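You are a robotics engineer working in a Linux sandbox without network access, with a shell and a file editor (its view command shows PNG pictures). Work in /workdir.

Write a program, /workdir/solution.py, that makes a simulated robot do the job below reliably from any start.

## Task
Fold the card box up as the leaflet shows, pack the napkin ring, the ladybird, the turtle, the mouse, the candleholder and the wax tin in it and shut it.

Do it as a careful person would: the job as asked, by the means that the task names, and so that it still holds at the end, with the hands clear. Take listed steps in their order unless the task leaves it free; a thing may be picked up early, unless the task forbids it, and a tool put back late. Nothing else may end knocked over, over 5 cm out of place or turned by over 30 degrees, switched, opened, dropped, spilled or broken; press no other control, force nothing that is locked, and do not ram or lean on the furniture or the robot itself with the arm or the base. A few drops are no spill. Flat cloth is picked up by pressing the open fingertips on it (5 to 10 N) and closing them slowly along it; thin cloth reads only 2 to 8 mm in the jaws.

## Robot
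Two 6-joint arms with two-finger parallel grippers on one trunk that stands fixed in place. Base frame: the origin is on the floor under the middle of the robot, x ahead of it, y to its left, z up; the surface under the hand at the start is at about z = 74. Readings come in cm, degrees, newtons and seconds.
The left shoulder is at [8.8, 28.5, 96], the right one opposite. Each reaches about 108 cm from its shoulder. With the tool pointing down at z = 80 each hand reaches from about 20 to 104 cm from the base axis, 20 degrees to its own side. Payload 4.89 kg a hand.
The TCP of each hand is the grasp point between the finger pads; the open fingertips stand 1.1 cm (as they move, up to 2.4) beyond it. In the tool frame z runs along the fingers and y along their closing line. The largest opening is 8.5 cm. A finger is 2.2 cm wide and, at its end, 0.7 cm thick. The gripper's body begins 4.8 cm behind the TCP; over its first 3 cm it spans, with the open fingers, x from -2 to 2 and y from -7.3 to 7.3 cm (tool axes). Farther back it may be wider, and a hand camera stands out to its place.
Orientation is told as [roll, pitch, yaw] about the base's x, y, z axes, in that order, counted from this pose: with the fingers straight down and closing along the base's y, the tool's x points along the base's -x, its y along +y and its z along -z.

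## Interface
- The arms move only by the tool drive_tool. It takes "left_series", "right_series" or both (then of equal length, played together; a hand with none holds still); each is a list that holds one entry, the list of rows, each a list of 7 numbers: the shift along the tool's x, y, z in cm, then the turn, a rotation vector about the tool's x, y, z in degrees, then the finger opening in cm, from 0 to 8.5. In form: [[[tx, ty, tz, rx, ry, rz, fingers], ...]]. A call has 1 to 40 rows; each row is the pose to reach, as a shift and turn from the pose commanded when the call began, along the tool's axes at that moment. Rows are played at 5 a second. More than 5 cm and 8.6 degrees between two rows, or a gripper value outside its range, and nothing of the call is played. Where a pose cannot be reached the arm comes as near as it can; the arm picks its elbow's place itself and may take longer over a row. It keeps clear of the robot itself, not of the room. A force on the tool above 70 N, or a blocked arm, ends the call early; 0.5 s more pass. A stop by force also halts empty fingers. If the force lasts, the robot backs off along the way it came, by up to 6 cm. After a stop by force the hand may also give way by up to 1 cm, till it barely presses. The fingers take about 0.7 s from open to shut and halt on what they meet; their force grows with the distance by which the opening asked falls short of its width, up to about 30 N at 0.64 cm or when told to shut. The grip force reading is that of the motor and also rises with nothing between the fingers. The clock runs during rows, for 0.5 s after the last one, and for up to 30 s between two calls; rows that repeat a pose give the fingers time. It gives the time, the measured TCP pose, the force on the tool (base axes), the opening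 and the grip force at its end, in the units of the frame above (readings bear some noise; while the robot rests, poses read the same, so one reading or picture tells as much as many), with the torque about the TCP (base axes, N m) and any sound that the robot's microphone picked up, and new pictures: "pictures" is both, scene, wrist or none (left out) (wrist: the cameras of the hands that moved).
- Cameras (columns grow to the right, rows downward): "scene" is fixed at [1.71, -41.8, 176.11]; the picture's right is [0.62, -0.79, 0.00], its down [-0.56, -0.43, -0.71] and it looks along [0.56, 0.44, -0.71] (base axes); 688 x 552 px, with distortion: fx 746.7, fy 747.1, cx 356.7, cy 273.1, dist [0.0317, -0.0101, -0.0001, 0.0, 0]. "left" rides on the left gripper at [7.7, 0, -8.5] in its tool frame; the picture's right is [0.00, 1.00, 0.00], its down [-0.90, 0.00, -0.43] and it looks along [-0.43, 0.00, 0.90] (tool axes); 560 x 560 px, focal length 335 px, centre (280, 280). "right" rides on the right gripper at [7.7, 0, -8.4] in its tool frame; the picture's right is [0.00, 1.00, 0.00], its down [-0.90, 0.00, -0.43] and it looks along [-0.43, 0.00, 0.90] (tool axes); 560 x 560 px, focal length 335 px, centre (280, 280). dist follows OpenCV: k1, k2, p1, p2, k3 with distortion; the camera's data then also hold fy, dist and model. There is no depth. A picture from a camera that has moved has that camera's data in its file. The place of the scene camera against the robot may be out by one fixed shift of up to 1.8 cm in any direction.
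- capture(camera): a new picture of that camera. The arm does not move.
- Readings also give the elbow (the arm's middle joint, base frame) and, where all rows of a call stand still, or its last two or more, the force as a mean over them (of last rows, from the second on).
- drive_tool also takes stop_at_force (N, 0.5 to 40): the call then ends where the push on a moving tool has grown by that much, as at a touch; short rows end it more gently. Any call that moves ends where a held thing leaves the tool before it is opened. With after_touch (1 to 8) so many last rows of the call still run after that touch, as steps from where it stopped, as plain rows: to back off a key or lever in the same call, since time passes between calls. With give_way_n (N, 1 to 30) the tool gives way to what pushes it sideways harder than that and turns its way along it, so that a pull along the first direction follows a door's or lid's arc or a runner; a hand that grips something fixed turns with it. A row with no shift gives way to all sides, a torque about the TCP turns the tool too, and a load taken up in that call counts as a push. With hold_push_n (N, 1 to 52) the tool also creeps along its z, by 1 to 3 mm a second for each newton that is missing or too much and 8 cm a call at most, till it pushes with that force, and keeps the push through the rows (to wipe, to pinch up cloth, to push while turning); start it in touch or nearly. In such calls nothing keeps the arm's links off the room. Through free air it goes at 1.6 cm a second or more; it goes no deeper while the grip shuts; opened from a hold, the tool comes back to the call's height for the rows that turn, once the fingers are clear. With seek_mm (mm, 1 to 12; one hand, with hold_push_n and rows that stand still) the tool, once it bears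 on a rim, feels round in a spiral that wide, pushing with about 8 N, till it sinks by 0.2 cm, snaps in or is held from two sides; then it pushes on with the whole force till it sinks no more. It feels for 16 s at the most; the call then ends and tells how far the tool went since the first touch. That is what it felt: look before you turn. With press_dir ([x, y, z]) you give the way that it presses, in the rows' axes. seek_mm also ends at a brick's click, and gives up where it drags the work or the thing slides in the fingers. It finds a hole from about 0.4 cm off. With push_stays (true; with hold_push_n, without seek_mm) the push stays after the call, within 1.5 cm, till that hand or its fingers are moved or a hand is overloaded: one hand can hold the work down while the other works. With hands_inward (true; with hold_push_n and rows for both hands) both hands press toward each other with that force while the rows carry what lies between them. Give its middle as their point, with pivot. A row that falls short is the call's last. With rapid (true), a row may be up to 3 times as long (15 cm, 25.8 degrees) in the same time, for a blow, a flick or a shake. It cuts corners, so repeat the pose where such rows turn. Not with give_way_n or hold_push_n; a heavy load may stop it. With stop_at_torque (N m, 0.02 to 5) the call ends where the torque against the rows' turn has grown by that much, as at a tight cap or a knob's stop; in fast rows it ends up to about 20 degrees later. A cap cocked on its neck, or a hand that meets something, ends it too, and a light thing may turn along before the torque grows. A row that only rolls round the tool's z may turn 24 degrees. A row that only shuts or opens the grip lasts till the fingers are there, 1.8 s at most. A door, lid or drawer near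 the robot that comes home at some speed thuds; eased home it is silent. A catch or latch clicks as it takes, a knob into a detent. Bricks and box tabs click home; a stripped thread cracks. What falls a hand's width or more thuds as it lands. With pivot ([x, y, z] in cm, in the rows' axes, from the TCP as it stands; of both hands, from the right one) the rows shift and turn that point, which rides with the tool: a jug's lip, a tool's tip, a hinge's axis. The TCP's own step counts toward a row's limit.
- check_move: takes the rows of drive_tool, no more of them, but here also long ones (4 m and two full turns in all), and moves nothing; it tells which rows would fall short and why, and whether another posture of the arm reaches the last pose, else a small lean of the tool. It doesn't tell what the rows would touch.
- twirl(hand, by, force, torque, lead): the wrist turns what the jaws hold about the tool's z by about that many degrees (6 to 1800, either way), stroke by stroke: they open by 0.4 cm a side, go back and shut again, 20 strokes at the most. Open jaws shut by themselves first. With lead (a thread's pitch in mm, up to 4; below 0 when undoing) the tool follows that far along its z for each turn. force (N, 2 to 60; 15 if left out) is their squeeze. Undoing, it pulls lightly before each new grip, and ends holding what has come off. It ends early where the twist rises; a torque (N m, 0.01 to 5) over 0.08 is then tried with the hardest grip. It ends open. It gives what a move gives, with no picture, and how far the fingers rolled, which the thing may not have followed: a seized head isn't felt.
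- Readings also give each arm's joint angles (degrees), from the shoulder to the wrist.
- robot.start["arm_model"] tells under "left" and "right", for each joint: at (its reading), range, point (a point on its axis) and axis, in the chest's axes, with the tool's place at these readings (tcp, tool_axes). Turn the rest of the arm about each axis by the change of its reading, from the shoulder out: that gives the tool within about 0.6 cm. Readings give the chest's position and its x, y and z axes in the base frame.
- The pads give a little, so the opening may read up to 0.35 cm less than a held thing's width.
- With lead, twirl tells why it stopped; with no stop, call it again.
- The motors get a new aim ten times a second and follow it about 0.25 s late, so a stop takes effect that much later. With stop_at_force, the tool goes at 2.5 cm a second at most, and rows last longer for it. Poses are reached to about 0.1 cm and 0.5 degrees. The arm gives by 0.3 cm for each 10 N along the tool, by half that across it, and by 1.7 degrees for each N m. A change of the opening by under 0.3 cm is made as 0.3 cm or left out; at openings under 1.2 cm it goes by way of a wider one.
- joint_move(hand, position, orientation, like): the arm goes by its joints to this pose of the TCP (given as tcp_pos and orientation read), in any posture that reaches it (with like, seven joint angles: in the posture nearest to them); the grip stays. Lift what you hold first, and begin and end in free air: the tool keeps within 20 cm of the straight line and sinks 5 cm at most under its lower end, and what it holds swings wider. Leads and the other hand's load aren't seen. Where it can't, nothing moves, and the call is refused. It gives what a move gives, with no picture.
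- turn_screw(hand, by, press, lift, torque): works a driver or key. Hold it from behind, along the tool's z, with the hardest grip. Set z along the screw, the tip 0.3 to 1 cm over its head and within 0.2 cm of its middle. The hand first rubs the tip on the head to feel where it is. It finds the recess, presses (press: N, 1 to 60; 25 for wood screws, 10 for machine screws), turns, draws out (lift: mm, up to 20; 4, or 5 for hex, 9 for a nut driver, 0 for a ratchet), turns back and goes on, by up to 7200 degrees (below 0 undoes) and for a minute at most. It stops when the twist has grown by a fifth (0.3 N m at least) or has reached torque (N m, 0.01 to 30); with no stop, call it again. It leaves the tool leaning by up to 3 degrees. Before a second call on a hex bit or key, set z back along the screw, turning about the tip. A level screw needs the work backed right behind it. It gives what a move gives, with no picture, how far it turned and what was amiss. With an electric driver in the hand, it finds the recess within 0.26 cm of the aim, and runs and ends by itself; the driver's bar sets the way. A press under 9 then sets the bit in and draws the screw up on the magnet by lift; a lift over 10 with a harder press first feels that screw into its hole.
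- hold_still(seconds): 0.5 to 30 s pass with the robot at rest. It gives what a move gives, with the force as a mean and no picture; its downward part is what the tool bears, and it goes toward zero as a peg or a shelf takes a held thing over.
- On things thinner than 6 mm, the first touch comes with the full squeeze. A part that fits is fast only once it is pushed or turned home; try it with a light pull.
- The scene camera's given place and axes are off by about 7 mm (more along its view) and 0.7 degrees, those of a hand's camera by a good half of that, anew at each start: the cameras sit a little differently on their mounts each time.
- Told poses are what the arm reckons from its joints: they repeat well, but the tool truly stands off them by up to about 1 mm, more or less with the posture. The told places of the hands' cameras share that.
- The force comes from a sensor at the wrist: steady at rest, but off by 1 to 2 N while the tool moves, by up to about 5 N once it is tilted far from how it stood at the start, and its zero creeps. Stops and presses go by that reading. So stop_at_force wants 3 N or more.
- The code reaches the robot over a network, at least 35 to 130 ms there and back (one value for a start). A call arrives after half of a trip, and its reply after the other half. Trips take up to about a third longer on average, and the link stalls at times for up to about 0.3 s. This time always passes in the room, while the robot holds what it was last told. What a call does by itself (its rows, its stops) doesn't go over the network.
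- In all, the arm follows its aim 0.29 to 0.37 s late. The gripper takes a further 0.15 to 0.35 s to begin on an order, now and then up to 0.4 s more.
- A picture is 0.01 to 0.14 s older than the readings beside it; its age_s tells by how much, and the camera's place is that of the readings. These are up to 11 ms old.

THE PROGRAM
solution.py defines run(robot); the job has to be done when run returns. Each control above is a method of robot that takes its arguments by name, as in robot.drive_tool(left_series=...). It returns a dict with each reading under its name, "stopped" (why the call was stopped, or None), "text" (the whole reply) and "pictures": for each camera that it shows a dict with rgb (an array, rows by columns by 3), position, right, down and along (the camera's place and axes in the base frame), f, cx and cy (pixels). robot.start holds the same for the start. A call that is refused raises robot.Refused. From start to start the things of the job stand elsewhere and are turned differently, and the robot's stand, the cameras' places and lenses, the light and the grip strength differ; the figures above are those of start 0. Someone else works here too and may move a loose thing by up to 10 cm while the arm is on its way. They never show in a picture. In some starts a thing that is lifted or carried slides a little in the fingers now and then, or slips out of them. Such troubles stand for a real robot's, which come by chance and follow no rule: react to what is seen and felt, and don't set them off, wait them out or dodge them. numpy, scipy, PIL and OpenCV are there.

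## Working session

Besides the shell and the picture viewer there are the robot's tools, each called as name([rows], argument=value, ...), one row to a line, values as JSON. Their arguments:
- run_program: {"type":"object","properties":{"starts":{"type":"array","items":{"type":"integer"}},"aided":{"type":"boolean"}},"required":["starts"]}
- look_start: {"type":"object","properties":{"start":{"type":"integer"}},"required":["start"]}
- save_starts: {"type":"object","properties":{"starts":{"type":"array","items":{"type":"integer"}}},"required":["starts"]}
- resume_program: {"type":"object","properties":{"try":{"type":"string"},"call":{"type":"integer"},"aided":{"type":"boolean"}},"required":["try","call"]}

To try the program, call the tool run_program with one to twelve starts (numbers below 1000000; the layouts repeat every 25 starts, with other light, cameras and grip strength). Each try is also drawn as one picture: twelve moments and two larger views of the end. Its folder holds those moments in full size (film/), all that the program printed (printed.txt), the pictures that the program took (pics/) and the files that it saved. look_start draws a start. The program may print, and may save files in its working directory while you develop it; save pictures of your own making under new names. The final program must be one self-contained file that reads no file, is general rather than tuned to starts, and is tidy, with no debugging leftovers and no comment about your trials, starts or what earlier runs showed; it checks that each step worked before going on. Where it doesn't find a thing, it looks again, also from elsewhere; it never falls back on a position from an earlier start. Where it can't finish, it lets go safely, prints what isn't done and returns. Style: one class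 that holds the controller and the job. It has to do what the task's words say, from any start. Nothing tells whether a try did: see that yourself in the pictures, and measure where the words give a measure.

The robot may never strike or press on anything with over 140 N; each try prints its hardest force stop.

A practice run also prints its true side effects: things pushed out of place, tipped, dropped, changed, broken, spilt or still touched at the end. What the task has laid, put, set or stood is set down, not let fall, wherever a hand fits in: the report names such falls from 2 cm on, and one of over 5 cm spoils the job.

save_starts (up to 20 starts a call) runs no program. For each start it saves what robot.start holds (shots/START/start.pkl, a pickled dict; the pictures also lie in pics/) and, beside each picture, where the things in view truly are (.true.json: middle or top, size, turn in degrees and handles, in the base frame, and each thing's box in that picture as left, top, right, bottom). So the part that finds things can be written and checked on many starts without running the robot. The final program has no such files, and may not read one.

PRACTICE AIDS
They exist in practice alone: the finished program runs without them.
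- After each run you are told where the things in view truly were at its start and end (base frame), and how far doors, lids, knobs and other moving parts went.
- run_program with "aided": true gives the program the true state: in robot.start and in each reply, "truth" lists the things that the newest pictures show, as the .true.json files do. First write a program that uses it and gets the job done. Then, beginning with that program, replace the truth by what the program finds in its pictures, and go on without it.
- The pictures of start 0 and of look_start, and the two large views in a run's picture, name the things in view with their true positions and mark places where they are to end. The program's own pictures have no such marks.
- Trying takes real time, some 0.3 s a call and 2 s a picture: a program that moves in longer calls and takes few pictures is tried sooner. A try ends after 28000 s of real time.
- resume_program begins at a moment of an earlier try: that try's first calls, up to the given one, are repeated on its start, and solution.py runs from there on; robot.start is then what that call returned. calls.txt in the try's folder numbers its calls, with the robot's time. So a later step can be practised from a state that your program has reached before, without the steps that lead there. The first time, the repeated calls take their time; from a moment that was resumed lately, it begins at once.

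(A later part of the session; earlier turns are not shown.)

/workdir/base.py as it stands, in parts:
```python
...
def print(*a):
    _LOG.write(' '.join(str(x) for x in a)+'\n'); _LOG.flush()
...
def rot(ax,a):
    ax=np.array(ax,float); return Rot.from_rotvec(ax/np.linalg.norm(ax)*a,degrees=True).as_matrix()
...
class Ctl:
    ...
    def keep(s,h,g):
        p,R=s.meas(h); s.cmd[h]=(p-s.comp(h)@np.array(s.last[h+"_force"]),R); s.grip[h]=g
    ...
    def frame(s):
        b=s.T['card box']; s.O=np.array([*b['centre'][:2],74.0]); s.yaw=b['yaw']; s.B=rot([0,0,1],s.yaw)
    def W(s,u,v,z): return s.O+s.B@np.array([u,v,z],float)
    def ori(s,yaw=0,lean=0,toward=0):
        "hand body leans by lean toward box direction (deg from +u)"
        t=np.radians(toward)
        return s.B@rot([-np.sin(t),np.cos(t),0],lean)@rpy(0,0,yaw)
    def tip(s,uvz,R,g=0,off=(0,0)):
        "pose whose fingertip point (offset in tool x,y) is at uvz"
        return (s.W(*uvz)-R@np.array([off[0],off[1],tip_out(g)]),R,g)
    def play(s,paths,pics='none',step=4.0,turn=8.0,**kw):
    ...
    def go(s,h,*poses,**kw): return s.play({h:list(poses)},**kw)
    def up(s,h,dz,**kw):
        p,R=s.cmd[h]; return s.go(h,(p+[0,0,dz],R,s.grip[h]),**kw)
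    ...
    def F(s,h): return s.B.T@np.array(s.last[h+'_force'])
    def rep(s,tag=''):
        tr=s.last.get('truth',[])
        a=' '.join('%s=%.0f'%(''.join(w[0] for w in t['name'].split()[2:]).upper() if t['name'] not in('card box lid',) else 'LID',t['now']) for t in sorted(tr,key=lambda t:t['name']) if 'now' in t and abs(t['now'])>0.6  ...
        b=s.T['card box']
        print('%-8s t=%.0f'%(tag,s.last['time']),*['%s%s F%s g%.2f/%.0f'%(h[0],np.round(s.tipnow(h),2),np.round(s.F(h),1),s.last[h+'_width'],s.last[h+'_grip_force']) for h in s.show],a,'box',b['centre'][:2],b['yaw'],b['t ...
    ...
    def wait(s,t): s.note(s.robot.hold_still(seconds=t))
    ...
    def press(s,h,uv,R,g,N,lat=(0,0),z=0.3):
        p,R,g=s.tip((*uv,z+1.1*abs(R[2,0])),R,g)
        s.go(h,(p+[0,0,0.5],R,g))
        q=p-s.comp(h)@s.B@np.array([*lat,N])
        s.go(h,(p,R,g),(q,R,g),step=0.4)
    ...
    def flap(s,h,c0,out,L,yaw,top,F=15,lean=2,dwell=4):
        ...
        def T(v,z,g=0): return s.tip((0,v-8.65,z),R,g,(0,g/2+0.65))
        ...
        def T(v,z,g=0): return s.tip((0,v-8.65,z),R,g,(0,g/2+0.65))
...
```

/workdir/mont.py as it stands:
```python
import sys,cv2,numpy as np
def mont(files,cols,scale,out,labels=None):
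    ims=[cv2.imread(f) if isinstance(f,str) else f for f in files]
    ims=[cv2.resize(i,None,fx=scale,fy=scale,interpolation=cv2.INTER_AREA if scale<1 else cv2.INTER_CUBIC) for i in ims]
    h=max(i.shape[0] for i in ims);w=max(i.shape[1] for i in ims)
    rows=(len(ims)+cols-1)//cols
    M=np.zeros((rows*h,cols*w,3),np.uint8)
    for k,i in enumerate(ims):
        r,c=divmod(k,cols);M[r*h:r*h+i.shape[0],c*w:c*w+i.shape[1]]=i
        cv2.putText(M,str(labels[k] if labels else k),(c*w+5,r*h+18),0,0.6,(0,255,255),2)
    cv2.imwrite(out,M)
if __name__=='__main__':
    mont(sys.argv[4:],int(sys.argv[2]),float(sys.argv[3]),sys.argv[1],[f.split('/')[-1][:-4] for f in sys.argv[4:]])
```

```bash
cd /workdir && ./L 300 ; ls runs/034*/pics; tail -1 runs/034*/calls.txt
```

```text
/workdir/runs/034_start3
hold     t=359 l[ 0.17 21.83 19.89] F[ 0.1 -0.4 -0.1] g8.47/0 r[-0.03 -8.7   4.9 ] F[ 0.3 -3.3  4.4] g0.00/35 LBE=86 RBE=94 box [74.9, 11.5] -5.0 
pinch    t=364 l[ 0.08 29.65  1.98] F[ 0.4  5.5 -0.5] g0.27/40 r[-0.02 -8.76  4.65] F[-0.2 -5.3  0.8] g0.00/32 LLW=92 LF=101 RLW=92 box [75.0, 11.7] -5.0 
a10      t=365 l[ 0.03 29.06  5.54] F[ 0.6  5.8 -2.9] g0.31/39 LLW=92 LID=6 LF=99 RLW=92 box [74.9, 11.8] -5.0 
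a25      t=367 l[ 0.04 26.92 10.6 ] F[ 1.5  7.1 -3.4] g0.31/40 LLW=92 LID=14 LF=97 RLW=92 box [74.9, 11.8] -5.0 
a40      t=368 l[ 0.06 23.51 14.89] F[ 1.3  6.8 -4.7] g0.27/40 LLW=92 LID=22 LF=95 RLW=92 box [74.9, 11.9] -5.0 
a50      t=370 l[ 0.04 20.72 17.25] F[ 0.5  6.7 -5. ] g0.27/40 LLW=92 LID=22 LF=94 RLW=92 box [74.9, 12.0] -5.0 
back     t=375 l[ 0.04 27.46  9.59] F[ 0.8  6.8 -2.1] g0.27/40 LLW=92 LID=13 LF=98 RLW=92 box [74.8, 11.8] -5.0 
rel      t=377 l[-0.04 24.12 14.73] F[-0.1  3.3 -3.9] g2.99/0 LLW=92 LID=7 LF=99 RLW=92 box [74.8, 12.1] -5.0 
under    t=380 l[ 0.15 28.19  3.75] F[-2.  33.3 15.4] g0.00/34 LID=16 LF=141 RLW=92 box [74.9, 10.4] -5.0 2
p30      t=382 l[ 0.18 25.36  9.38] F[-2.2 15.  19.4] g0.00/33 LID=38 LF=132 RLW=92 box [74.9, 10.5] -5.0 2
p50      t=384 l[ 0.06 20.88 13.81] F[-0.9 -0.8 11.1] g0.00/33 LID=64 LF=106 RLW=92 box [74.8, 11.5] -5.0 
p70      t=387 l[ 0.01 15.43 16.9 ] F[-1.8 -4.1  5.7] g0.00/34 LID=66 LF=101 RLW=92 box [74.8, 12.0] -5.0 
p90      t=389 l[-0.01  9.34 18.3 ] F[-1.7 -4.1  5.4] g0.00/34 LID=76 LF=101 RLW=92 box [74.8, 12.3] -5.0 4
p110     t=390 l[ 0.04  4.93 17.79] F[-0.9 -1.5  8.5] g0.00/34 LID=81 LF=101 RLW=94 box [74.8, 12.2] -5.0 5
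p130     t=392 l[ 0.07  0.72 15.58] F[-1.6 -3.2  6.5] g0.00/33 LID=82 LF=101 RLW=101 box [74.8, 12.2] -5.0 4
p145     t=394 l[ 0.02 -1.72 13.19] F[-1.  -4.3  6.4] g0.00/34 LID=94 LF=101 RLW=100 box [74.8, 12.0] -5.0 
free     t=396 l[ 0.02 -1.74 13.14] F[-1.4 -4.6  6.3] g0.00/34 LLW=102 LID=96 LF=101 RLW=99 box [74.7, 11.8] -5.0 
p155     t=398 l[ 0.09 -2.97 11.28] F[-1.3 -4.4  6.3] g0.00/33 LLW=100 LID=105 LF=101 RLW=99 box [74.8, 11.4] -5.0 
p162     t=399 l[ 0.07 -3.66  9.79] F[-1.  -4.4  7.8] g0.00/34 LLW=103 LID=110 LF=101 RLW=102 box [74.7, 11.3] -5.0 
p166     t=401 l[ 0.04 -3.95  8.96] F[-1.4 -5.3  7.9] g0.00/34 LLW=103 LID=114 LF=101 RLW=103 box [74.7, 11.3] -5.0 
p170     t=402 l[ 0.03 -4.18  8.15] F[-1.3 -5.2 10. ] g0.00/34 LID=116 LF=101 RLW=108 box [74.7, 11.3] -5.0 
p174     t=404 l[ 0.05 -4.41  7.47] F[-2.7 -6.9 15.2] g0.00/34 LID=118 LF=100 RLW=115 box [74.7, 11.3] -5.0 
p178     t=405 l[ 0.06 -4.51  7.06] F[-5.4 -7.1 25.8] g0.00/34 LID=119 LF=100 RLW=125 box [74.7, 11.3] -5.0 
p181     t=407 l[ 0.07 -4.57  6.88] F[-7.9 -8.5 38.6] g0.00/34 LID=119 LF=100 RLW=132 box [74.7, 11.3] -5.0 
p183     t=408 l[ 0.08 -4.67  6.77] F[-9.9 -9.8 46.7] g0.00/33 LID=119 LF=100 RLW=137 box [74.7, 11.3] -5.0 
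dwell    t=413 l[ 0.09 -4.76  6.54] F[ -7.2 -12.4  40.3] g0.00/33 LID=119 LF=100 RLW=142 box [74.7, 11.4] -5.0 
up       t=414 l[ 0.1  -4.76  6.55] F[ -4.4 -10.3  26.6] g0.00/33 LID=119 LF=100 RLW=141 box [74.8, 11.4] -5.0 
up       t=414 l[ 0.08 -4.5   7.66] F[-1.6 -4.7  5.4] g0.00/34 LID=118 LF=100 RLW=134 box [74.7, 11.5] -5.0 
up       t=419 l[ 0.03 -4.51 15.72] F[-1.5 -5.   5.2] g0.00/34 LID=117 LF=100 RLW=108 box [74.7, 11.4] -5.0 
end      t=422 l[-0.01  0.09 24.19] F[-0.1 -0.2 -0.5] g8.53/0 LLW=108 LID=117 LF=100 RLW=108 box [74.7, 11.4] -5.0 
208_left.json
208_left.png
208_scene.json
208_scene.png
221_left.json
221_left.png
247_left.json
247_left.png
247_scene.json
247_scene.png
203 422.3 s drive_tool
```

```bash
cd /workdir && python3 mont.py v/a.png 3 0.8 runs/034_start3/pics/247_left.png runs/034_start3/pics/247_scene.png runs/034_start3/pics/221_left.png
```

```text
(no output)
```

View /workdir/v/a.png

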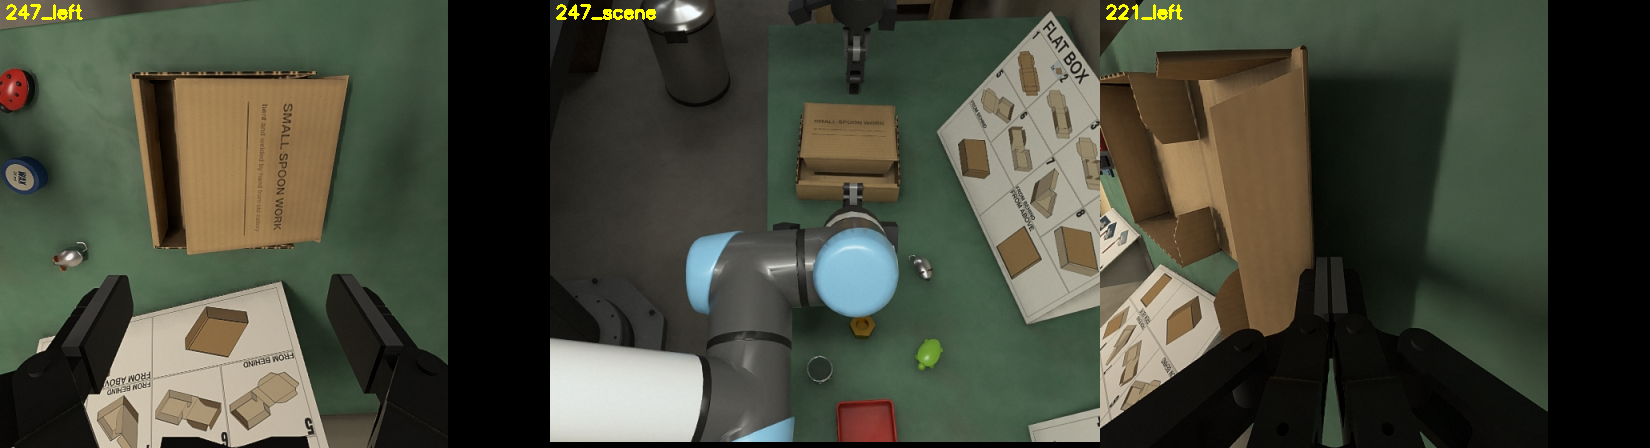

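View /workdir/runs/034_start3/film.png

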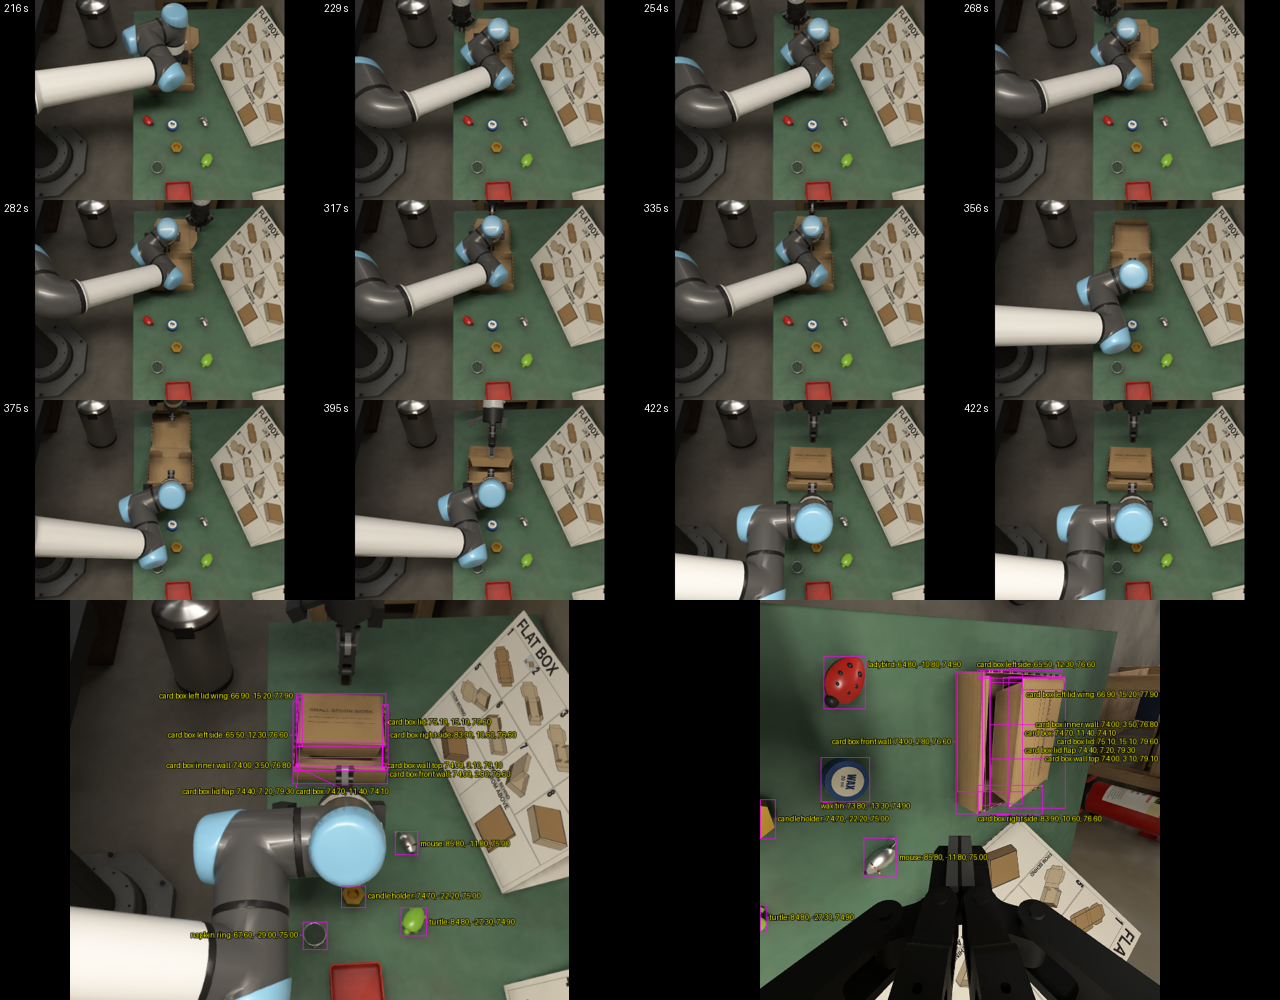

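```bash
cd /workdir
python3 - <<'E'
s=open('base.py').read()
s=s.replace("""        b=s.T['card box']
        print(""","""        b=s.T['card box']
        for t in tr:
            if t['name']=='card box lid' and abs(t['now'])>1:
                q=rot([0,0,1],b['yaw']).T@(np.array(t['centre'])-[*b['centre'][:2],74.15]); be=np.radians(t['now'])
                a+=' bw=%.0f'%np.degrees(np.arctan2(q[2],q[1]-8.65)-np.arctan2(8.15*np.sin(be),4.82+8.15*np.cos(be)))
        print(""")
open('base.py','w').write(s)
E
cat base.py > solution.py; cat >> solution.py <<'E'
def run(robot):
    c=Ctl(robot); c.frame(); c.show=H; c.grip={'left':8.5,'right':0}; c.mute=['side','front','inner','top']
    Rr=c.ori(0,40,-90)
    c.go('right',c.tip((0,-7.9,7),Rr)); c.rep('free')
    c.press('right',(0,-7.9),Rr,0,15,(0,0),z=5.4); c.frame(); c.rep('hold')
    def G(a,g,back=0):
        A=np.radians(a); M=np.array([[np.cos(A),-np.sin(A)],[np.sin(A),np.cos(A)]])
        v,z=np.array([8.65,0.15])+M@(np.array([21.11,0])+(1.8+back)*np.array([-np.sin(0.17),np.cos(0.17)]))
        p,R,_=c.tip((0,v,z),c.ori(0,a+10,-90),0); return p,R,g
    h='left'
    c.go(h,G(0,3,5),G(0,3),*[G(0,0)]*5,step=2); c.rep('pinch')
    a0=0
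    for a in (25,45,60):
        c.go(h,*[G(x,0) for x in np.linspace(a0,a,7)[1:]]); c.rep('a%d'%a); a0=a
    c.wait(2)
    c.go(h,*[G(x,0) for x in np.linspace(60,28,8)]); c.rep('back')
    c.go(h,*[G(28,3)]*4,G(28,3,6)); c.rep('rel'); c.show=['left']
    R=c.ori(90,50,90)
    c.go(h,c.tip((0,32,20),c.ori(45)),c.tip((0,32,8),R)); c.rep('free')
    c.go(h,c.tip((0,31,1.8),R),c.tip((0,26.5,1.8),R),pics='wrist'); c.rep('under')
    xb=(c.B.T@R[:,0])[1:]
    def P(a):
        A=np.radians(a); er=np.array([np.cos(A),np.sin(A)]); et=np.array([np.sin(A),-np.cos(A)])
        be=np.radians(np.interp(a,[20,50],[8,22])); al=min(A-be,np.pi/2)
        q=np.array([8.65,0.15])+4.82*np.array([np.cos(al),np.sin(al)])+(13.0+np.interp(a,[112,180],[0,1]))*er+(0.15+1.1*abs(xb@et))*et
        return c.tip((0,*q),R)
    a0=12
    for a in (35,55,75,95,112,125,138,150):
        c.go(h,*[P(x) for x in np.linspace(a0,a,7)[1:]]); c.rep('p%d'%a); a0=a
    c.up('right',1); c.go('right',c.tip((0,-16,9),Rr)); c.rep('free')
    for a in (157,162,166,170,174,178,180,182):
        c.go(h,*[P(x) for x in np.linspace(a0,a,5)[1:]]); c.rep('p%d'%a); a0=a
        if c.F(h)[2]>25: break
    c.wait(4); c.rep('dwell')
    c.up(h,0.7); c.rep('up'); c.up(h,2); c.rep('up'); c.up(h,8); c.wait(3); c.rep('up')
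    c.go('right',c.tip((0,-24,19),Rr))
    c.go('left',c.tip((0,0,24),c.ori(0),8.5),pics='both'); c.rep('end')
E
```

```text
(no output)
```

resume_program(try="033_start3", call=167, aided=true)

```text
start 3: the program ran to its end; ended at 428 s after 37 calls; force stops 0; side effects: none; picture: runs/035_start3/film.png
truly, at the start (base frame, cm): card box middle [75.4, 12.0, 74.1], turned -6.0 degrees; napkin ring middle [67.6, -29.0, 75.0], turned 23.0 degrees; card box inside top [75.4, 12.2, 74.3], turned -6.0 degrees; ladybird middle [64.8, -10.8, 74.9], turned -47.0 degrees; turtle middle [84.8, -27.3, 74.9], turned -127.0 degrees; mouse middle [85.8, -11.8, 75.0], turned 107.0 degrees; candleholder middle [74.7, -22.2, 75.0], turned 144.0 degrees; wax tin middle [73.8, -13.3, 74.9], turned -23.0 degrees; card box left side middle [63.9, 13.1, 74.1], turned to 0.0 degrees (shut 90.0, open 0.0); card box left back ear middle [65.0, 24.1, 74.1], turned to 0.0 degrees (shut 90.0, open 0.0); card box left front ear middle [62.8, 1.9, 74.1], turned to -0.0 degrees (shut 90.0, open 0.0); card box left lid wing middle [67.0, 34.9, 74.1], turned to 0.0 degrees (shut 90.0, open 0.0); card box back wall middle [76.5, 23.0, 74.1], turned to -0.0 degrees (shut 90.0, open 0.0); card box lid middle [77.5, 33.5, 74.1], turned to 0.0 degrees (shut 90.0, open 0.0); card box front wall middle [74.3, 1.0, 74.1], turned to -0.0 degrees (shut 90.0, open 0.0); card box wall top middle [74.1, -1.7, 74.1], turned to -0.0 degrees (shut 90.0, open 0.0)
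truly, at the end (base frame, cm): card box middle [74.9, 10.3, 74.1], turned -5.0 degrees; napkin ring middle [67.6, -29.0, 75.0], turned 23.0 degrees; card box inside top [74.9, 10.5, 74.3], turned -5.0 degrees; ladybird middle [64.8, -10.8, 74.9], turned -47.0 degrees; turtle middle [84.8, -27.3, 74.9], turned -127.0 degrees; mouse middle [85.8, -11.8, 75.0], turned 107.0 degrees; candleholder middle [74.7, -22.2, 75.0], turned 144.0 degrees; wax tin middle [73.8, -13.3, 74.9], turned -23.0 degrees; card box lid flap middle [75.3, 15.3, 92.6], turned to 98.7 degrees (shut 90.0, open 0.0); card box lid middle [75.7, 19.4, 85.7], turned to 55.2 degrees (shut 90.0, open 0.0); card box left lid wing middle [66.9, 18.4, 85.5], turned to 92.0 degrees (shut 90.0, open 0.0); card box right lid wing middle [84.1, 16.8, 85.5], turned to 92.3 degrees (shut 90.0, open 0.0); card box wall top middle [74.1, 2.0, 79.0], turned to 82.8 degrees (shut 90.0, open 0.0); card box inner wall middle [74.1, 2.4, 76.7], turned to 96.3 degrees (shut 90.0, open 0.0); card box front wall middle [74.0, 1.7, 76.6], turned to 89.4 degrees (shut 90.0, open 0.0); card box left side middle [65.8, 11.2, 76.6], turned to 90.0 degrees (shut 90.0, open 0.0)
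truly, parts that move: card box left side turns from 90 (shut) to 0 (open) degrees: 0 at the start, 0 to 90.1 on the way, 90 at the end; card box left back ear turns from 90 (shut) to 0 (open) degrees: 0 at the start, 0 to 86.1 on the way, 86.1 at the end; card box left front ear turns from 90 (shut) to 0 (open) degrees: -0 at the start, -0 to 90 on the way, 89.6 at the end; card box left lid wing turns from 90 (shut) to 0 (open) degrees: 0 at the start, 0 to 92 on the way, 92 at the end; card box back wall turns from 90 (shut) to 0 (open) degrees: -0 at the start, -0 to -0 on the way, -0 at the end; card box lid turns from 90 (shut) to 0 (open) degrees: 0 at the start, -1.1 to 91.3 on the way, 55.2 at the end; card box front wall turns from 90 (shut) to 0 (open) degrees: -0 at the start, -0 to 90.5 on the way, 89.4 at the end; card box wall top turns from 90 (shut) to 0 (open) degrees: -0 at the start, -0 to 82.8 on the way, 82.8 at the end
```

```bash
cd /workdir && ./L 300 ; ls runs/035*/pics; tail -1 runs/035*/calls.txt
```

```text
/workdir/runs/035_start3
free     t=356 l[ 0.14 22.05 19.87] F[-0.1 -0.1 -0.6] g8.47/0 r[ 0.03 -7.91  6.99] F[-0.4 -0.9 -0.8] g0.00/32 LBE=86 LF=101 RBE=94 box [74.9, 11.3] -5.0 
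hold     t=359 l[ 0.12 22.04 19.89] F[ 0.  -0.1 -0.4] g8.47/0 r[ 0.04 -7.89  5.29] F[-0.  -0.6 12.5] g0.00/32 LBE=86 LF=101 RBE=94 box [74.9, 11.3] -5.0 
pinch    t=364 l[ 0.07 29.48  1.91] F[ 0.2  0.2 -1.4] g0.27/40 r[ 0.04 -7.9   5.29] F[-0.7 -1.1 13.2] g0.00/32 LLW=92 LF=100 RLW=92 box [74.9, 11.3] -5.0 
a25      t=366 l[-0.02 26.89 10.59] F[ 0.5  5.8 -3.7] g0.27/40 r[ 0.03 -7.94  5.27] F[-1.1 -1.9 13.2] g0.00/33 LLW=92 LID=12 LF=98 RLW=92 bw=16 box [74.9, 11.3] -5.0 1
a45      t=368 l[-0.01 22.2  16.16] F[ 0.5  6.6 -4.6] g0.27/40 r[ 0.04 -7.95  5.27] F[-1.  -1.7 13.1] g0.00/32 LLW=92 LID=15 LF=97 RLW=92 bw=34 box [74.9, 11.3] -5.0 1
a60      t=370 l[ 0.01 17.58 19.15] F[ 0.8  6.8 -5.1] g0.27/40 r[ 0.05 -7.93  5.27] F[-0.5 -2.2 13.2] g0.00/32 LLW=92 LID=14 LF=97 RLW=92 bw=50 box [74.9, 11.3] -5.0 1
back     t=375 l[ 0.11 26.16 11.6 ] F[ 1.2  3.4 -3.5] g0.27/40 r[ 0.03 -7.93  5.27] F[-0.8 -2.6 13.4] g0.00/32 LLW=92 LID=2 LF=99 RLW=92 bw=27 box [74.9, 11.3] -5.0 
rel      t=378 l[-0.03 22.46 16.48] F[ 0.5  3.8 -4.6] g2.99/0 r[ 0.04 -7.93  5.27] F[-0.5 -2.  13.2] g0.00/32 LLW=92 LID=-1 LF=99 bw=16 box [74.9, 11.3] -5.0 
free     t=382 l[ 0.02 32.    8.11] F[-1.7 -5.2  5.8] g0.00/36 LLW=92 LID=-1 LF=99 bw=16 box [74.9, 11.3] -5.0 
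under    t=383 l[ 0.03 26.56  1.91] F[-1.6 -5.4  5.7] g0.00/36 LLW=92 LID=-1 LF=99 RLW=92 bw=17 box [74.9, 11.3] -5.0 
p35      t=385 l[ 0.01 24.51  8.33] F[-1.7 -5.   5.3] g0.00/35 LLW=92 LID=3 LF=99 RLW=92 bw=31 box [74.9, 11.3] -5.0 
p55      t=387 l[-0.03 21.15 12.81] F[-1.8 -4.6  5.5] g0.00/34 LLW=92 LID=6 LF=99 RLW=92 bw=45 box [74.9, 11.3] -5.0 1
p75      t=389 l[-0.01 15.95 16.41] F[-1.8 -4.5  5.3] g0.00/35 LLW=92 LID=9 LF=99 RLW=92 bw=63 box [74.9, 11.3] -5.0 2
p95      t=390 l[ 0.03  9.72 17.93] F[-1.9 -4.2  5.6] g0.00/34 LLW=92 LID=9 LF=99 RLW=92 bw=83 box [75.0, 11.3] -5.0 2
p112     t=392 l[ 0.03  4.25 17.38] F[-1.5 -3.8  6.3] g0.00/35 LLW=92 LID=19 LF=99 RLW=92 bw=92 box [75.0, 11.3] -5.0 2
p125     t=394 l[ 0.03  1.29 16.05] F[-2.  -4.1  6. ] g0.00/35 LLW=92 LID=33 LF=99 RLW=92 bw=92 box [75.0, 11.4] -5.0 2
p138     t=396 l[ 0.02 -1.02 14.35] F[-1.8 -3.9  6.8] g0.00/35 LLW=92 LID=46 LF=99 RLW=92 bw=91 box [75.0, 11.4] -5.0 2
p150     t=398 l[ 0.05 -2.83 12.34] F[-1.4 -4.3  6.6] g0.00/35 LLW=92 LID=59 LF=99 RLW=92 bw=91 box [75.0, 11.4] -5.0 1
free     t=400 l[ 0.07 -2.81 12.32] F[-1.6 -5.1  6.5] g0.00/36 LLW=92 LID=59 LF=99 RLW=92 bw=91 box [74.9, 11.2] -5.0 
p157     t=402 l[ 0.07 -3.59 11.1 ] F[-1.7 -4.9  7.2] g0.00/35 LLW=92 LID=65 LF=99 RLW=92 bw=91 box [74.9, 10.8] -5.0 
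p162     t=403 l[ 0.11 -4.18 10.11] F[-1.4 -4.8  6.7] g0.00/35 LLW=92 LID=70 LF=99 RLW=92 bw=90 box [74.9, 10.6] -5.0 
p166     t=404 l[ 0.05 -4.5   9.26] F[-2.1 -5.2  6.8] g0.00/36 LLW=92 LID=74 LF=99 RLW=92 bw=90 box [74.9, 10.5] -5.0 
p170     t=406 l[ 0.07 -4.76  8.42] F[-1.5 -5.1  7.3] g0.00/35 LLW=92 LID=78 LF=99 RLW=92 bw=90 box [74.9, 10.5] -5.0 
p174     t=408 l[ 0.07 -5.02  7.49] F[-1.6 -4.7  7. ] g0.00/35 LLW=92 LID=83 LF=99 RLW=92 bw=91 box [74.9, 10.4] -5.0 
p178     t=409 l[ 0.07 -5.28  6.57] F[-1.9 -5.3  7.1] g0.00/35 LLW=92 LID=87 LF=99 RLW=92 bw=91 box [74.9, 10.3] -5.0 
p180     t=410 l[ 0.11 -5.29  6.16] F[-1.6 -5.6  7. ] g0.00/34 LLW=92 LID=89 LF=99 RLW=92 bw=91 box [74.9, 10.3] -5.0 
p182     t=412 l[ 0.12 -5.35  5.65] F[-1.7 -5.8  7. ] g0.00/35 LLW=92 LID=91 LF=99 RLW=92 bw=90 box [74.9, 10.3] -5.0 
dwell    t=416 l[ 0.12 -5.35  5.65] F[-1.8 -5.4  7. ] g0.00/35 LLW=92 LID=91 LF=99 RLW=92 bw=90 box [74.9, 10.3] -5.0 
up       t=417 l[ 0.08 -5.35  6.34] F[-1.7 -5.4  6.3] g0.00/34 LLW=92 LID=88 LF=99 RLW=92 bw=90 box [74.9, 10.3] -5.0 
up       t=418 l[ 0.07 -5.35  8.36] F[-1.3 -5.3  6.2] g0.00/34 LLW=92 LID=83 LF=99 RLW=92 bw=87 box [74.9, 10.3] -5.0 
up       t=423 l[ 0.03 -5.31 16.34] F[-2.  -5.3  5.8] g0.00/37 LLW=92 LID=55 LF=99 RLW=92 bw=52 box [74.9, 10.3] -5.0 
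end      t=428 l[ 0.04  0.04 24.13] F[ 0.2 -0.7 -0.3] g8.47/0 LLW=92 LID=55 LF=99 RLW=92 bw=52 box [74.9, 10.3] -5.0 
209_left.json
209_left.png
209_scene.json
209_scene.png
222_left.json
222_left.png
249_left.json
249_left.png
249_scene.json
249_scene.png
204 427.8 s drive_tool
```

```bash
cd /workdir
grep -n -E " 33[5-9]\.| 34[01]\." runs/033_start3/calls.txt
cat >> base.py <<'E'
    def lid(s,LF=58):
        c=s
        Rr=c.ori(0,40,-90)
        c.go('right',c.tip((0,-7.9,7),Rr))
        c.press('right',(0,-7.9),Rr,0,15,(0,0),z=5.4); c.frame(); c.rep('hold')
        def G(a,g,back=0):
            A=np.radians(a); M=np.array([[np.cos(A),-np.sin(A)],[np.sin(A),np.cos(A)]]); f=np.radians(LF)
            v,z=np.array([8.65,0.15])+M@(np.array([21.11,0])+(2.2+back)*np.array([np.cos(f),np.sin(f)]))
            p,R,_=c.tip((0,v,z),c.ori(0,a+LF-90,-90),0); return p,R,g
        h='left'
        c.go(h,G(0,2.5,5),G(0,2.5),*[G(0,0)]*5,step=2); c.rep('pinch')
        c.go(h,*[G(x,0) for x in np.linspace(0,70,18)[1:]]); c.rep('a70')
        c.wait(2)
        c.go(h,*[G(x,0) for x in np.linspace(70,28,8)]); c.rep('back')
        c.go(h,*[G(28,3)]*4,G(28,3,6)); c.rep('rel'); c.show=['left']
        R=c.ori(90,50,90)
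        c.go(h,c.tip((0,34,20),c.ori(45)),c.tip((0,34,8),R)); c.rep('free')
        c.go(h,c.tip((0,32,1.8),R),c.tip((0,26.5,1.8),R)); c.rep('under')
        xb=(c.B.T@R[:,0])[1:]
        def P(a):
            A=np.radians(a); er=np.array([np.cos(A),np.sin(A)]); et=np.array([np.sin(A),-np.cos(A)])
            be=np.radians(np.interp(a,[20,70],[0,10])); al=min(A-be,np.pi/2)
            q=np.array([8.65,0.15])+4.82*np.array([np.cos(al),np.sin(al)])+(np.interp(a,[30,90,105,150],[13,10,10,10.5]))*er+(0.15+1.1*abs(xb@et))*et
            return c.tip((0,*q),R)
        a0=12
        for a in (55,95,125,142):
            c.go(h,*[P(x) for x in np.linspace(a0,a,10)[1:]]); c.rep('p%d'%a); a0=a
        c.up('right',1); c.go('right',c.tip((0,-16,9),Rr))
        c.go(h,*[P(x) for x in np.linspace(a0,152,5)[1:]]); c.rep('p152'); c.frame()
    def tuck(s,LF=58):
        c=s; h='right'; c.show=H; R=c.ori(90,50,90); Rr=c.ori(0,35,-90)
        def Q(t,f,gap=0,r=2.2):
            T=np.radians(t); A=np.radians(t+f); e=np.array([np.cos(A),np.sin(A)]); n=np.array([np.sin(A),-np.cos(A)])
            q=np.array([8.65,4.97])+16.29*np.array([np.cos(T),np.sin(T)])+r*e+(0.15+gap+0.45*abs(n@(c.B.T@Rr[:,1])[1:]))*n
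            return c.tip((0,*q),Rr)
        c.go(h,c.tip((0,-15,15),Rr),Q(152,LF,2.5)); c.rep('near')
        c.go(h,Q(152,LF,0),Q(154,LF+8,0),step=0.5); c.rep('take')
        c.go('left',c.tip((0,3,14),R),c.tip((0,12,9),R),c.tip((0,11,3.2),R)); c.rep('left off'); c.frame()
        c.go('left',c.tip((0,8.8+0.7-0.05,3.2),R),step=0.5); c.rep('stop')
        t0,f0=154,LF+8
        for t,f in ((157,80),(160,92),(163,103),(166,104),(168.5,101),(170.5,98)):
            c.go(h,*[Q(a,b) for a,b in zip(np.linspace(t0,t,5)[1:],np.linspace(f0,f,5)[1:])]); c.rep('t%d'%t); t0,f0=t,f
        c.go(h,Q(t0,f0,1.5),step=0.5); c.rep('off')
        c.go(h,c.tip((0,-10,11),Rr),c.tip((0,-6,10),Rr)); c.rep('over')
        for z in (7.5,6.5,6,5.6,5.3,5.0):
            c.go(h,c.tip((0,-6.5,z),Rr),step=0.4); c.rep('press')
        c.up(h,1); c.rep('up'); c.up(h,8); c.wait(3); c.rep('up')
        c.go('left',c.tip((0,14,5),R),c.tip((0,14,20),R)); c.wait(5); c.rep('free')
        c.go('right',c.tip((0,-24,19),Rr))
        c.go('left',c.tip((0,0,24),c.ori(0),8.5),pics='both'); c.rep('end')
E
cat base.py > solution.py; cat >> solution.py <<'E'
def run(robot):
    c=Ctl(robot); c.frame(); c.show=H; c.grip={'left':0,'right':0}; c.mute=['side','front','inner','top']
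    R=c.ori(0); Rr=c.ori(0,35,-90)
    c.go('left',c.tip((0,30.2,2.4),R),step=0.4); c.wait(3); c.rep('top')
    c.go('left',c.tip((0,33.5,2.4),R),c.tip((0,35,9),R)); c.rep('rel')
    c.up('right',10); c.go('right',c.tip((0,-8.3,10),Rr)); c.frame()
    c.lid(); c.tuck()
E
```

```text
159:159 335.3 s drive_tool
160:160 337.8 s drive_tool
161:161 340.6 s drive_tool
```

resume_program(try="033_start3", call=160, aided=true)

```text
start 3: the program ran to its end; ended at 430 s after 47 calls; force stops 0; side effects: none; picture: runs/036_start3/film.png
truly, at the start (base frame, cm): card box middle [75.4, 12.0, 74.1], turned -6.0 degrees; napkin ring middle [67.6, -29.0, 75.0], turned 23.0 degrees; card box inside top [75.4, 12.2, 74.3], turned -6.0 degrees; ladybird middle [64.8, -10.8, 74.9], turned -47.0 degrees; turtle middle [84.8, -27.3, 74.9], turned -127.0 degrees; mouse middle [85.8, -11.8, 75.0], turned 107.0 degrees; candleholder middle [74.7, -22.2, 75.0], turned 144.0 degrees; wax tin middle [73.8, -13.3, 74.9], turned -23.0 degrees; card box left side middle [63.9, 13.1, 74.1], turned to 0.0 degrees (shut 90.0, open 0.0); card box left back ear middle [65.0, 24.1, 74.1], turned to 0.0 degrees (shut 90.0, open 0.0); card box left front ear middle [62.8, 1.9, 74.1], turned to -0.0 degrees (shut 90.0, open 0.0); card box left lid wing middle [67.0, 34.9, 74.1], turned to 0.0 degrees (shut 90.0, open 0.0); card box back wall middle [76.5, 23.0, 74.1], turned to -0.0 degrees (shut 90.0, open 0.0); card box lid middle [77.5, 33.5, 74.1], turned to 0.0 degrees (shut 90.0, open 0.0); card box front wall middle [74.3, 1.0, 74.1], turned to -0.0 degrees (shut 90.0, open 0.0); card box wall top middle [74.1, -1.7, 74.1], turned to -0.0 degrees (shut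 90.0, open 0.0)
truly, at the end (base frame, cm): card box middle [74.7, 8.2, 74.1], turned -5.0 degrees; napkin ring middle [67.6, -29.0, 75.0], turned 23.0 degrees; card box inside top [74.7, 8.3, 74.3], turned -5.0 degrees; ladybird middle [64.8, -10.8, 74.9], turned -47.0 degrees; turtle middle [84.8, -27.3, 74.9], turned -127.0 degrees; mouse middle [85.8, -11.8, 75.0], turned 107.0 degrees; candleholder middle [74.7, -22.2, 75.0], turned 144.0 degrees; wax tin middle [73.8, -13.3, 74.9], turned -23.0 degrees; card box lid flap middle [75.5, 17.0, 95.0], turned to 60.6 degrees (shut 90.0, open 0.0); card box lid middle [75.7, 19.3, 86.0], turned to 43.3 degrees (shut 90.0, open 0.0); card box right lid wing middle [84.1, 16.7, 86.2], turned to 92.4 degrees (shut 90.0, open 0.0); card box left lid wing middle [66.9, 18.2, 86.2], turned to 92.0 degrees (shut 90.0, open 0.0); card box wall top middle [74.0, -0.1, 79.0], turned to 82.7 degrees (shut 90.0, open 0.0); card box front wall middle [73.9, -0.5, 76.6], turned to 89.4 degrees (shut 90.0, open 0.0); card box inner wall middle [74.0, 0.2, 76.7], turned to 96.4 degrees (shut 90.0, open 0.0); card box left front ear middle [67.8, 0.4, 76.6], turned to 89.6 degrees (shut 90.0, open 0.0)
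truly, parts that move: card box left side turns from 90 (shut) to 0 (open) degrees: 0 at the start, 0 to 90.2 on the way, 90.1 at the end; card box left back ear turns from 90 (shut) to 0 (open) degrees: 0 at the start, 0 to 0 on the way, 0 at the end; card box left front ear turns from 90 (shut) to 0 (open) degrees: -0 at the start, -0 to 90 on the way, 89.6 at the end; card box left lid wing turns from 90 (shut) to 0 (open) degrees: 0 at the start, 0 to 158.5 on the way, 92 at the end; card box back wall turns from 90 (shut) to 0 (open) degrees: -0 at the start, -0.2 to 90.5 on the way, 50 at the end; card box lid turns from 90 (shut) to 0 (open) degrees: 0 at the start, 0 to 76.8 on the way, 43.3 at the end; card box front wall turns from 90 (shut) to 0 (open) degrees: -0 at the start, -0 to 90.5 on the way, 89.4 at the end; card box wall top turns from 90 (shut) to 0 (open) degrees: -0 at the start, -0 to 82.7 on the way, 82.7 at the end
```

```bash
cd /workdir && ./L 300 | sed 's/LLW=92 //; s/RLW=92 //' ; ls runs/036*/pics; tail -1 runs/036*/calls.txt
```

```text
/workdir/runs/036_start3
top      t=343 l[-0.   30.16  2.36] F[-0.6  3.1 -1.2] g0.00/34 r[ 0.04 20.1   0.42] F[ 0.  -6.9 30.8] g0.00/32 LF=108 RBE=94 box [75.0, 11.3] -5.0 
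rel      t=345 l[ 0.02 34.9   9.01] F[ 0.1  0.3 -0.7] g0.00/34 r[ 0.04 20.1   0.42] F[ 0.2 -6.6 30.5] g0.00/33 LF=60 RBE=94 box [75.0, 11.3] -5.0 
SHORT right [-0.26  0.24 -2.17] 
right_elbow: [40.91, -19.69, 105.5]
right joints allow a turn about the tool's z of: [130.0, -210.0]
chest position: [-0.0, 0.0, 96.01]
chest axes: [[1.0, 0.0, 0.0], [0.0, 1.0, 0.0], [0.0, 0.0, 1.0]]
hold     t=352 l[ 0.18 35.03  8.95] F[ 0.2 -0.3 -0.5] g0.00/34 r[ 0.1  -7.82  5.33] F[ 0.1  0.  12.8] g0.00/33 LF=60 box [74.9, 11.3] -5.0 
pinch    t=357 l[ 0.03 30.88  2.06] F[-1.5 -1.   3.7] g0.27/39 r[ 0.1  -7.82  5.32] F[-0.3 -1.2 13.5] g0.00/33 LF=58 box [74.9, 11.3] -5.0 
a70      t=361 l[ 0.12 14.47 21.84] F[-0.8  4.7 -4.3] g0.27/40 r[ 0.12 -7.87  5.31] F[ 0.2 -2.2 13.4] g0.00/33 LID=15 LF=54 bw=59 box [75.0, 11.3] -5.0 1
back     t=366 l[ 0.08 27.36 12.35] F[ 1.2 -0.3  0.9] g0.27/40 r[ 0.1  -7.84  5.31] F[-0.4 -2.6 13. ] g0.00/33 LID=4 LF=57 bw=26 box [74.9, 11.3] -5.0 
rel      t=368 l[ 0.05 27.79 18.41] F[-0.1 -0.8 -0.2] g2.99/0 r[ 0.11 -7.85  5.31] F[ 0.1 -1.  12.5] g0.00/32 LID=2 LF=57 bw=22 box [74.9, 11.3] -5.0 
free     t=371 l[ 0.05 33.9   8.1 ] F[-1.4 -5.4  6.4] g0.00/35 LID=2 LF=57 bw=22 box [74.9, 11.3] -5.0 
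under    t=373 l[ 0.04 26.45  1.85] F[-1.9 -4.7  5.8] g0.00/36 LID=2 LF=57 bw=22 box [74.9, 11.3] -5.0 
p55      t=375 l[ 0.08 19.5  12.71] F[-1.8 -4.6  5.7] g0.00/35 LID=8 LF=57 bw=48 box [74.9, 11.3] -5.0 
p95      t=378 l[ 0.08  8.9  15.09] F[-1.4 -4.3  6. ] g0.00/35 LID=12 LF=57 bw=84 box [74.9, 11.3] -5.0 
p125     t=380 l[ 0.11  2.98 13.6 ] F[-1.  -3.6  6.5] g0.00/35 LID=33 LF=57 bw=91 box [74.9, 11.3] -5.0 2
p142     t=383 l[ 0.06  0.65 11.82] F[-1.9 -3.6  6.7] g0.00/35 LID=51 LF=57 bw=91 box [74.9, 11.3] -5.0 1
p152     t=386 l[ 0.12 -0.45 10.51] F[-1.8 -4.7  7.3] g0.00/35 BW=90 LID=59 LF=57 bw=91 box [74.9, 10.6] -5.0 
near     t=388 l[ 0.04  0.27 10.47] F[-1.8 -5.2  7.3] g0.00/36 r[ 0.02 -8.96 13.88] F[ 0.2 -1.3 -0.7] g0.00/33 BW=90 LID=59 LF=57 RBE=94 bw=91 box [74.9, 10.5] -5.0 
take     t=390 l[ 0.04  0.29 10.46] F[-2.  -5.1  6. ] g0.00/36 r[ 0.09 -7.78 10.87] F[-0.3 -1.2  0.2] g0.00/32 BW=90 LID=62 LF=66 bw=90 box [74.9, 11.0] -5.0 
left off t=392 l[ 0.08 10.91  3.2 ] F[-1.8 -5.2  6.1] g0.00/36 r[ 0.09 -7.78 10.87] F[-0.5 -1.8 -0.5] g0.00/33 BW=90 LID=61 LF=67 RBE=94 bw=91 box [75.0, 11.3] -5.0 
stop     t=393 l[0.04 9.39 3.24] F[-1.7 -4.2  5.8] g0.00/35 r[ 0.06 -8.5  10.88] F[-0.1 -2.1 -0.4] g0.00/33 BW=90 LID=60 LF=68 RBE=94 bw=90 box [75.0, 11.2] -5.0 
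t157     t=394 l[0.05 9.39 3.24] F[-1.9 -3.6  5.7] g0.00/35 r[ 0.14 -7.84  9.74] F[ 0.2 -2.2  0.3] g0.00/33 BW=90 LID=62 LF=87 RBE=94 bw=90 box [75.0, 11.2] -5.0 
t160     t=396 l[0.05 9.41 3.24] F[-2.  -3.7  5.6] g0.00/35 r[ 0.13 -7.75  8.61] F[-0.  -3.   1.1] g0.00/32 BW=90 LID=65 LF=95 RBE=94 bw=90 box [75.0, 11.2] -5.0 
t163     t=398 l[0.05 9.42 3.24] F[-1.9 -2.7  5.6] g0.00/35 r[ 0.14 -7.63  7.69] F[-0.1 -4.7  1.1] g0.00/33 BW=90 LID=68 LF=100 RBE=94 bw=90 box [75.0, 11.2] -5.0 
t166     t=399 l[0.05 9.45 3.24] F[-2.  -1.6  5.6] g0.00/35 r[ 0.14 -7.74  6.78] F[-0.2 -5.   1.3] g0.00/32 BW=90 LID=72 LF=101 RBE=94 bw=90 box [75.0, 11.2] -5.0 
t168     t=400 l[0.06 9.44 3.24] F[-1.8 -2.2  5.7] g0.00/36 r[ 0.15 -7.93  6.05] F[-0.4 -4.3  0.6] g0.00/33 BW=90 LID=74 LF=100 RBE=94 bw=90 box [75.0, 11.2] -5.0 
t170     t=402 l[0.06 9.44 3.24] F[-2.  -2.3  5.5] g0.00/35 r[ 0.12 -8.08  5.52] F[-0.4 -4.3  0.9] g0.00/32 BW=90 LID=76 LF=98 RBE=94 bw=90 box [75.0, 11.2] -5.0 
off      t=403 l[0.04 9.35 3.23] F[-1.7 -4.6  6. ] g0.00/35 r[ 0.12 -9.47  5.55] F[-0.7 -1.6  0. ] g0.00/33 BW=90 LID=77 LF=74 RBE=94 bw=89 box [75.0, 11.1] -5.0 
over     t=405 l[0.04 9.35 3.22] F[-1.7 -5.5  5.8] g0.00/36 r[ 0.03 -5.99 10.05] F[-0.4 -2.6 -0.5] g0.00/32 BW=53 LID=41 RBE=94 bw=53 box [74.7, 8.3] -5.0 
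press    t=407 l[0.05 9.35 3.22] F[-1.8 -5.1  5.8] g0.00/35 r[ 0.07 -6.47  7.55] F[-0.3 -1.  -0.5] g0.00/32 BW=52 LID=41 RBE=94 bw=52 box [74.7, 8.3] -5.0 
press    t=408 l[0.05 9.36 3.22] F[-1.6 -5.3  6. ] g0.00/36 r[ 0.08 -6.45  6.57] F[-0.3 -1.8 -0.3] g0.00/32 BW=52 LID=41 RBE=94 bw=52 box [74.7, 8.3] -5.0 
press    t=409 l[0.05 9.36 3.23] F[-1.8 -5.2  5.8] g0.00/35 r[ 0.09 -6.47  6.07] F[-0.9 -1.5 -1. ] g0.00/33 BW=52 LID=41 RBE=94 bw=52 box [74.7, 8.3] -5.0 
press    t=410 l[0.05 9.36 3.23] F[-1.8 -5.2  6.1] g0.00/35 r[ 0.08 -6.48  5.65] F[-0.5 -1.6 -0.5] g0.00/33 BW=52 LID=41 RBE=94 bw=52 box [74.7, 8.3] -5.0 
press    t=411 l[0.05 9.36 3.23] F[-1.9 -5.2  6.1] g0.00/36 r[ 0.07 -6.44  5.34] F[ 0.2 -0.8 -1.3] g0.00/33 BW=52 LID=41 RBE=94 bw=52 box [74.7, 8.3] -5.0 
press    t=412 l[0.05 9.36 3.23] F[-2.  -5.3  5.8] g0.00/36 r[ 0.08 -6.45  5.02] F[-0.6 -1.1 -0.5] g0.00/33 BW=52 LID=41 RBE=94 bw=52 box [74.7, 8.2] -5.0 
up       t=412 l[0.05 9.36 3.23] F[-1.8 -5.3  5.6] g0.00/37 r[ 0.09 -6.45  6.04] F[-0.  -2.2 -1.6] g0.00/33 BW=52 LID=41 RBE=94 bw=52 box [74.7, 8.2] -5.0 
up       t=417 l[0.05 9.35 3.23] F[-1.9 -5.3  5.9] g0.00/37 r[ 0.07 -6.49 13.99] F[-0.4 -2.3 -1.1] g0.00/33 BW=51 LID=41 RBE=94 bw=51 box [74.7, 8.2] -5.0 
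free     t=425 l[ 0.1  13.92 20.03] F[-1.8 -5.5  5.7] g0.00/36 r[ 0.07 -6.48 14.01] F[ 0.2 -2.4 -0.7] g0.00/32 LID=41 LF=61 bw=50 box [74.7, 8.2] -5.0 
end      t=430 l[ 0.16 -0.1  24.08] F[-0.3 -0.5 -0.4] g8.53/0 r[  0.14 -23.98  19.01] F[-1.4 -1.3 -1.1] g0.00/33 LID=43 LF=61 bw=51 box [74.7, 8.2] -5.0 
251_left.json
251_left.png
251_scene.json
251_scene.png
207 429.6 s drive_tool
```

```bash
cd /workdir && grep -n -E " 36[6-9]\." runs/036_start3/calls.txt
cat >> base.py <<'E'
    def shut(s,LF=58):
        c=s; h='left'; Rr=c.ori(0,40,-90); R=c.ori(0,48,90); c.show=['left']
        c.go(h,c.tip((0,34,18),c.ori(0)),c.tip((0,34,8),R)); c.rep('free')
        c.go(h,c.tip((0,32,1.5),R),c.tip((0,26.5,1.5),R)); c.rep('under')
        yb=(c.B.T@R[:,1])[1:]; G=7.0
        def P(a):
            A=np.radians(a); er=np.array([np.cos(A),np.sin(A)]); et=np.array([np.sin(A),-np.cos(A)])
            be=np.radians(np.interp(a,[20,70],[0,8])); al=min(A-be,np.pi/2); g=np.interp(a,[58,85],[0,G])
            q=np.array([8.65,0.15])+4.82*np.array([np.cos(al),np.sin(al)])+(np.interp(a,[55,98,140],[13.7,6.3,6.6]))*er+(0.15+0.33*abs(yb@et))*et
            return c.tip((0,*q),R,g,(0,-g/2-0.33))
        def K(t,dv=0):
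            T=np.radians(t); lam=180+np.degrees(np.arcsin((0.15-(0.15*np.sin(T)+0.97*np.cos(T)))/G))-t
            return c.tip((0,8.8+dv,4.0),c.ori(0,lam,90),G,(0,G/2))
        a0=10
        for a in (35,55,75,98,120,138):
            c.go(h,*[P(x) for x in np.linspace(a0,a,8)[1:]]); c.rep('p%d'%a); a0=a
        c.go(h,K(142),K(145)); c.rep('k145')
        c.up('right',1); c.go('right',c.tip((0,-16,9),Rr))
        c.go(h,*[K(t) for t in np.linspace(145,162,6)]); c.rep('k162'); c.show=H
        def Q(t,f,gap=0,r=2.8):
            T=np.radians(t); A=np.radians(t+f); e=np.array([np.cos(A),np.sin(A)]); n=np.array([np.sin(A),-np.cos(A)])
            q=np.array([8.65,4.97])+16.29*np.array([np.cos(T),np.sin(T)])+r*e+(0.15+gap)*n
            return c.tip((0,*q),Rr,0,(0,0.45))
        c.go('right',c.tip((0,-14,13),Rr),Q(162,LF,1.5)); c.rep('near')
        for f0,f1 in ((LF,80),(80,95),(95,110)):
            c.go('right',*[Q(162,f) for f in np.linspace(f0,f1,5)]); c.rep('f%d'%f1)
        for t,f,r in ((165,107,2.8),(167,104,2.7),(170,100,1.9),(173,97,1.1)):
            c.play({'left':[K(t)],'right':[Q(t,f,0,r)]},step=0.25,turn=1); c.rep('t%d'%t)
        c.go('right',c.tip((0,-11,7),Rr),step=1); c.rep('off')
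        for t in (176,179):
            c.go(h,K(t),turn=1); c.rep('k%d'%t)
        c.go('right',c.tip((0,-10,9),Rr),c.tip((0,-7.2,7),Rr)); c.rep('over')
        for z in (5.8,5.4,5.0):
            c.go('right',c.tip((0,-7.2,z),Rr),step=0.4); c.rep('press')
        c.go(h,c.tip((0,9.8,4.5),c.ori(0,15,90),G,(0,G/2)),c.tip((0,14,20),c.ori(0),G)); c.rep('left off')
        c.up('right',1); c.rep('up'); c.up('right',8); c.wait(10); c.rep('up')
        c.go('right',c.tip((0,-24,19),Rr))
        c.go('left',c.tip((0,0,24),c.ori(0),8.5),pics='both'); c.rep('end')
E
cat base.py > solution.py; cat >> solution.py <<'E'
def run(robot):
    c=Ctl(robot); c.frame(); c.show=H; c.grip={'left':3,'right':0}; c.mute=['side','front','inner','top']
    c.keep('right',0)
    c.shut()
E
```

```text
173:173 367.8 s drive_tool
```

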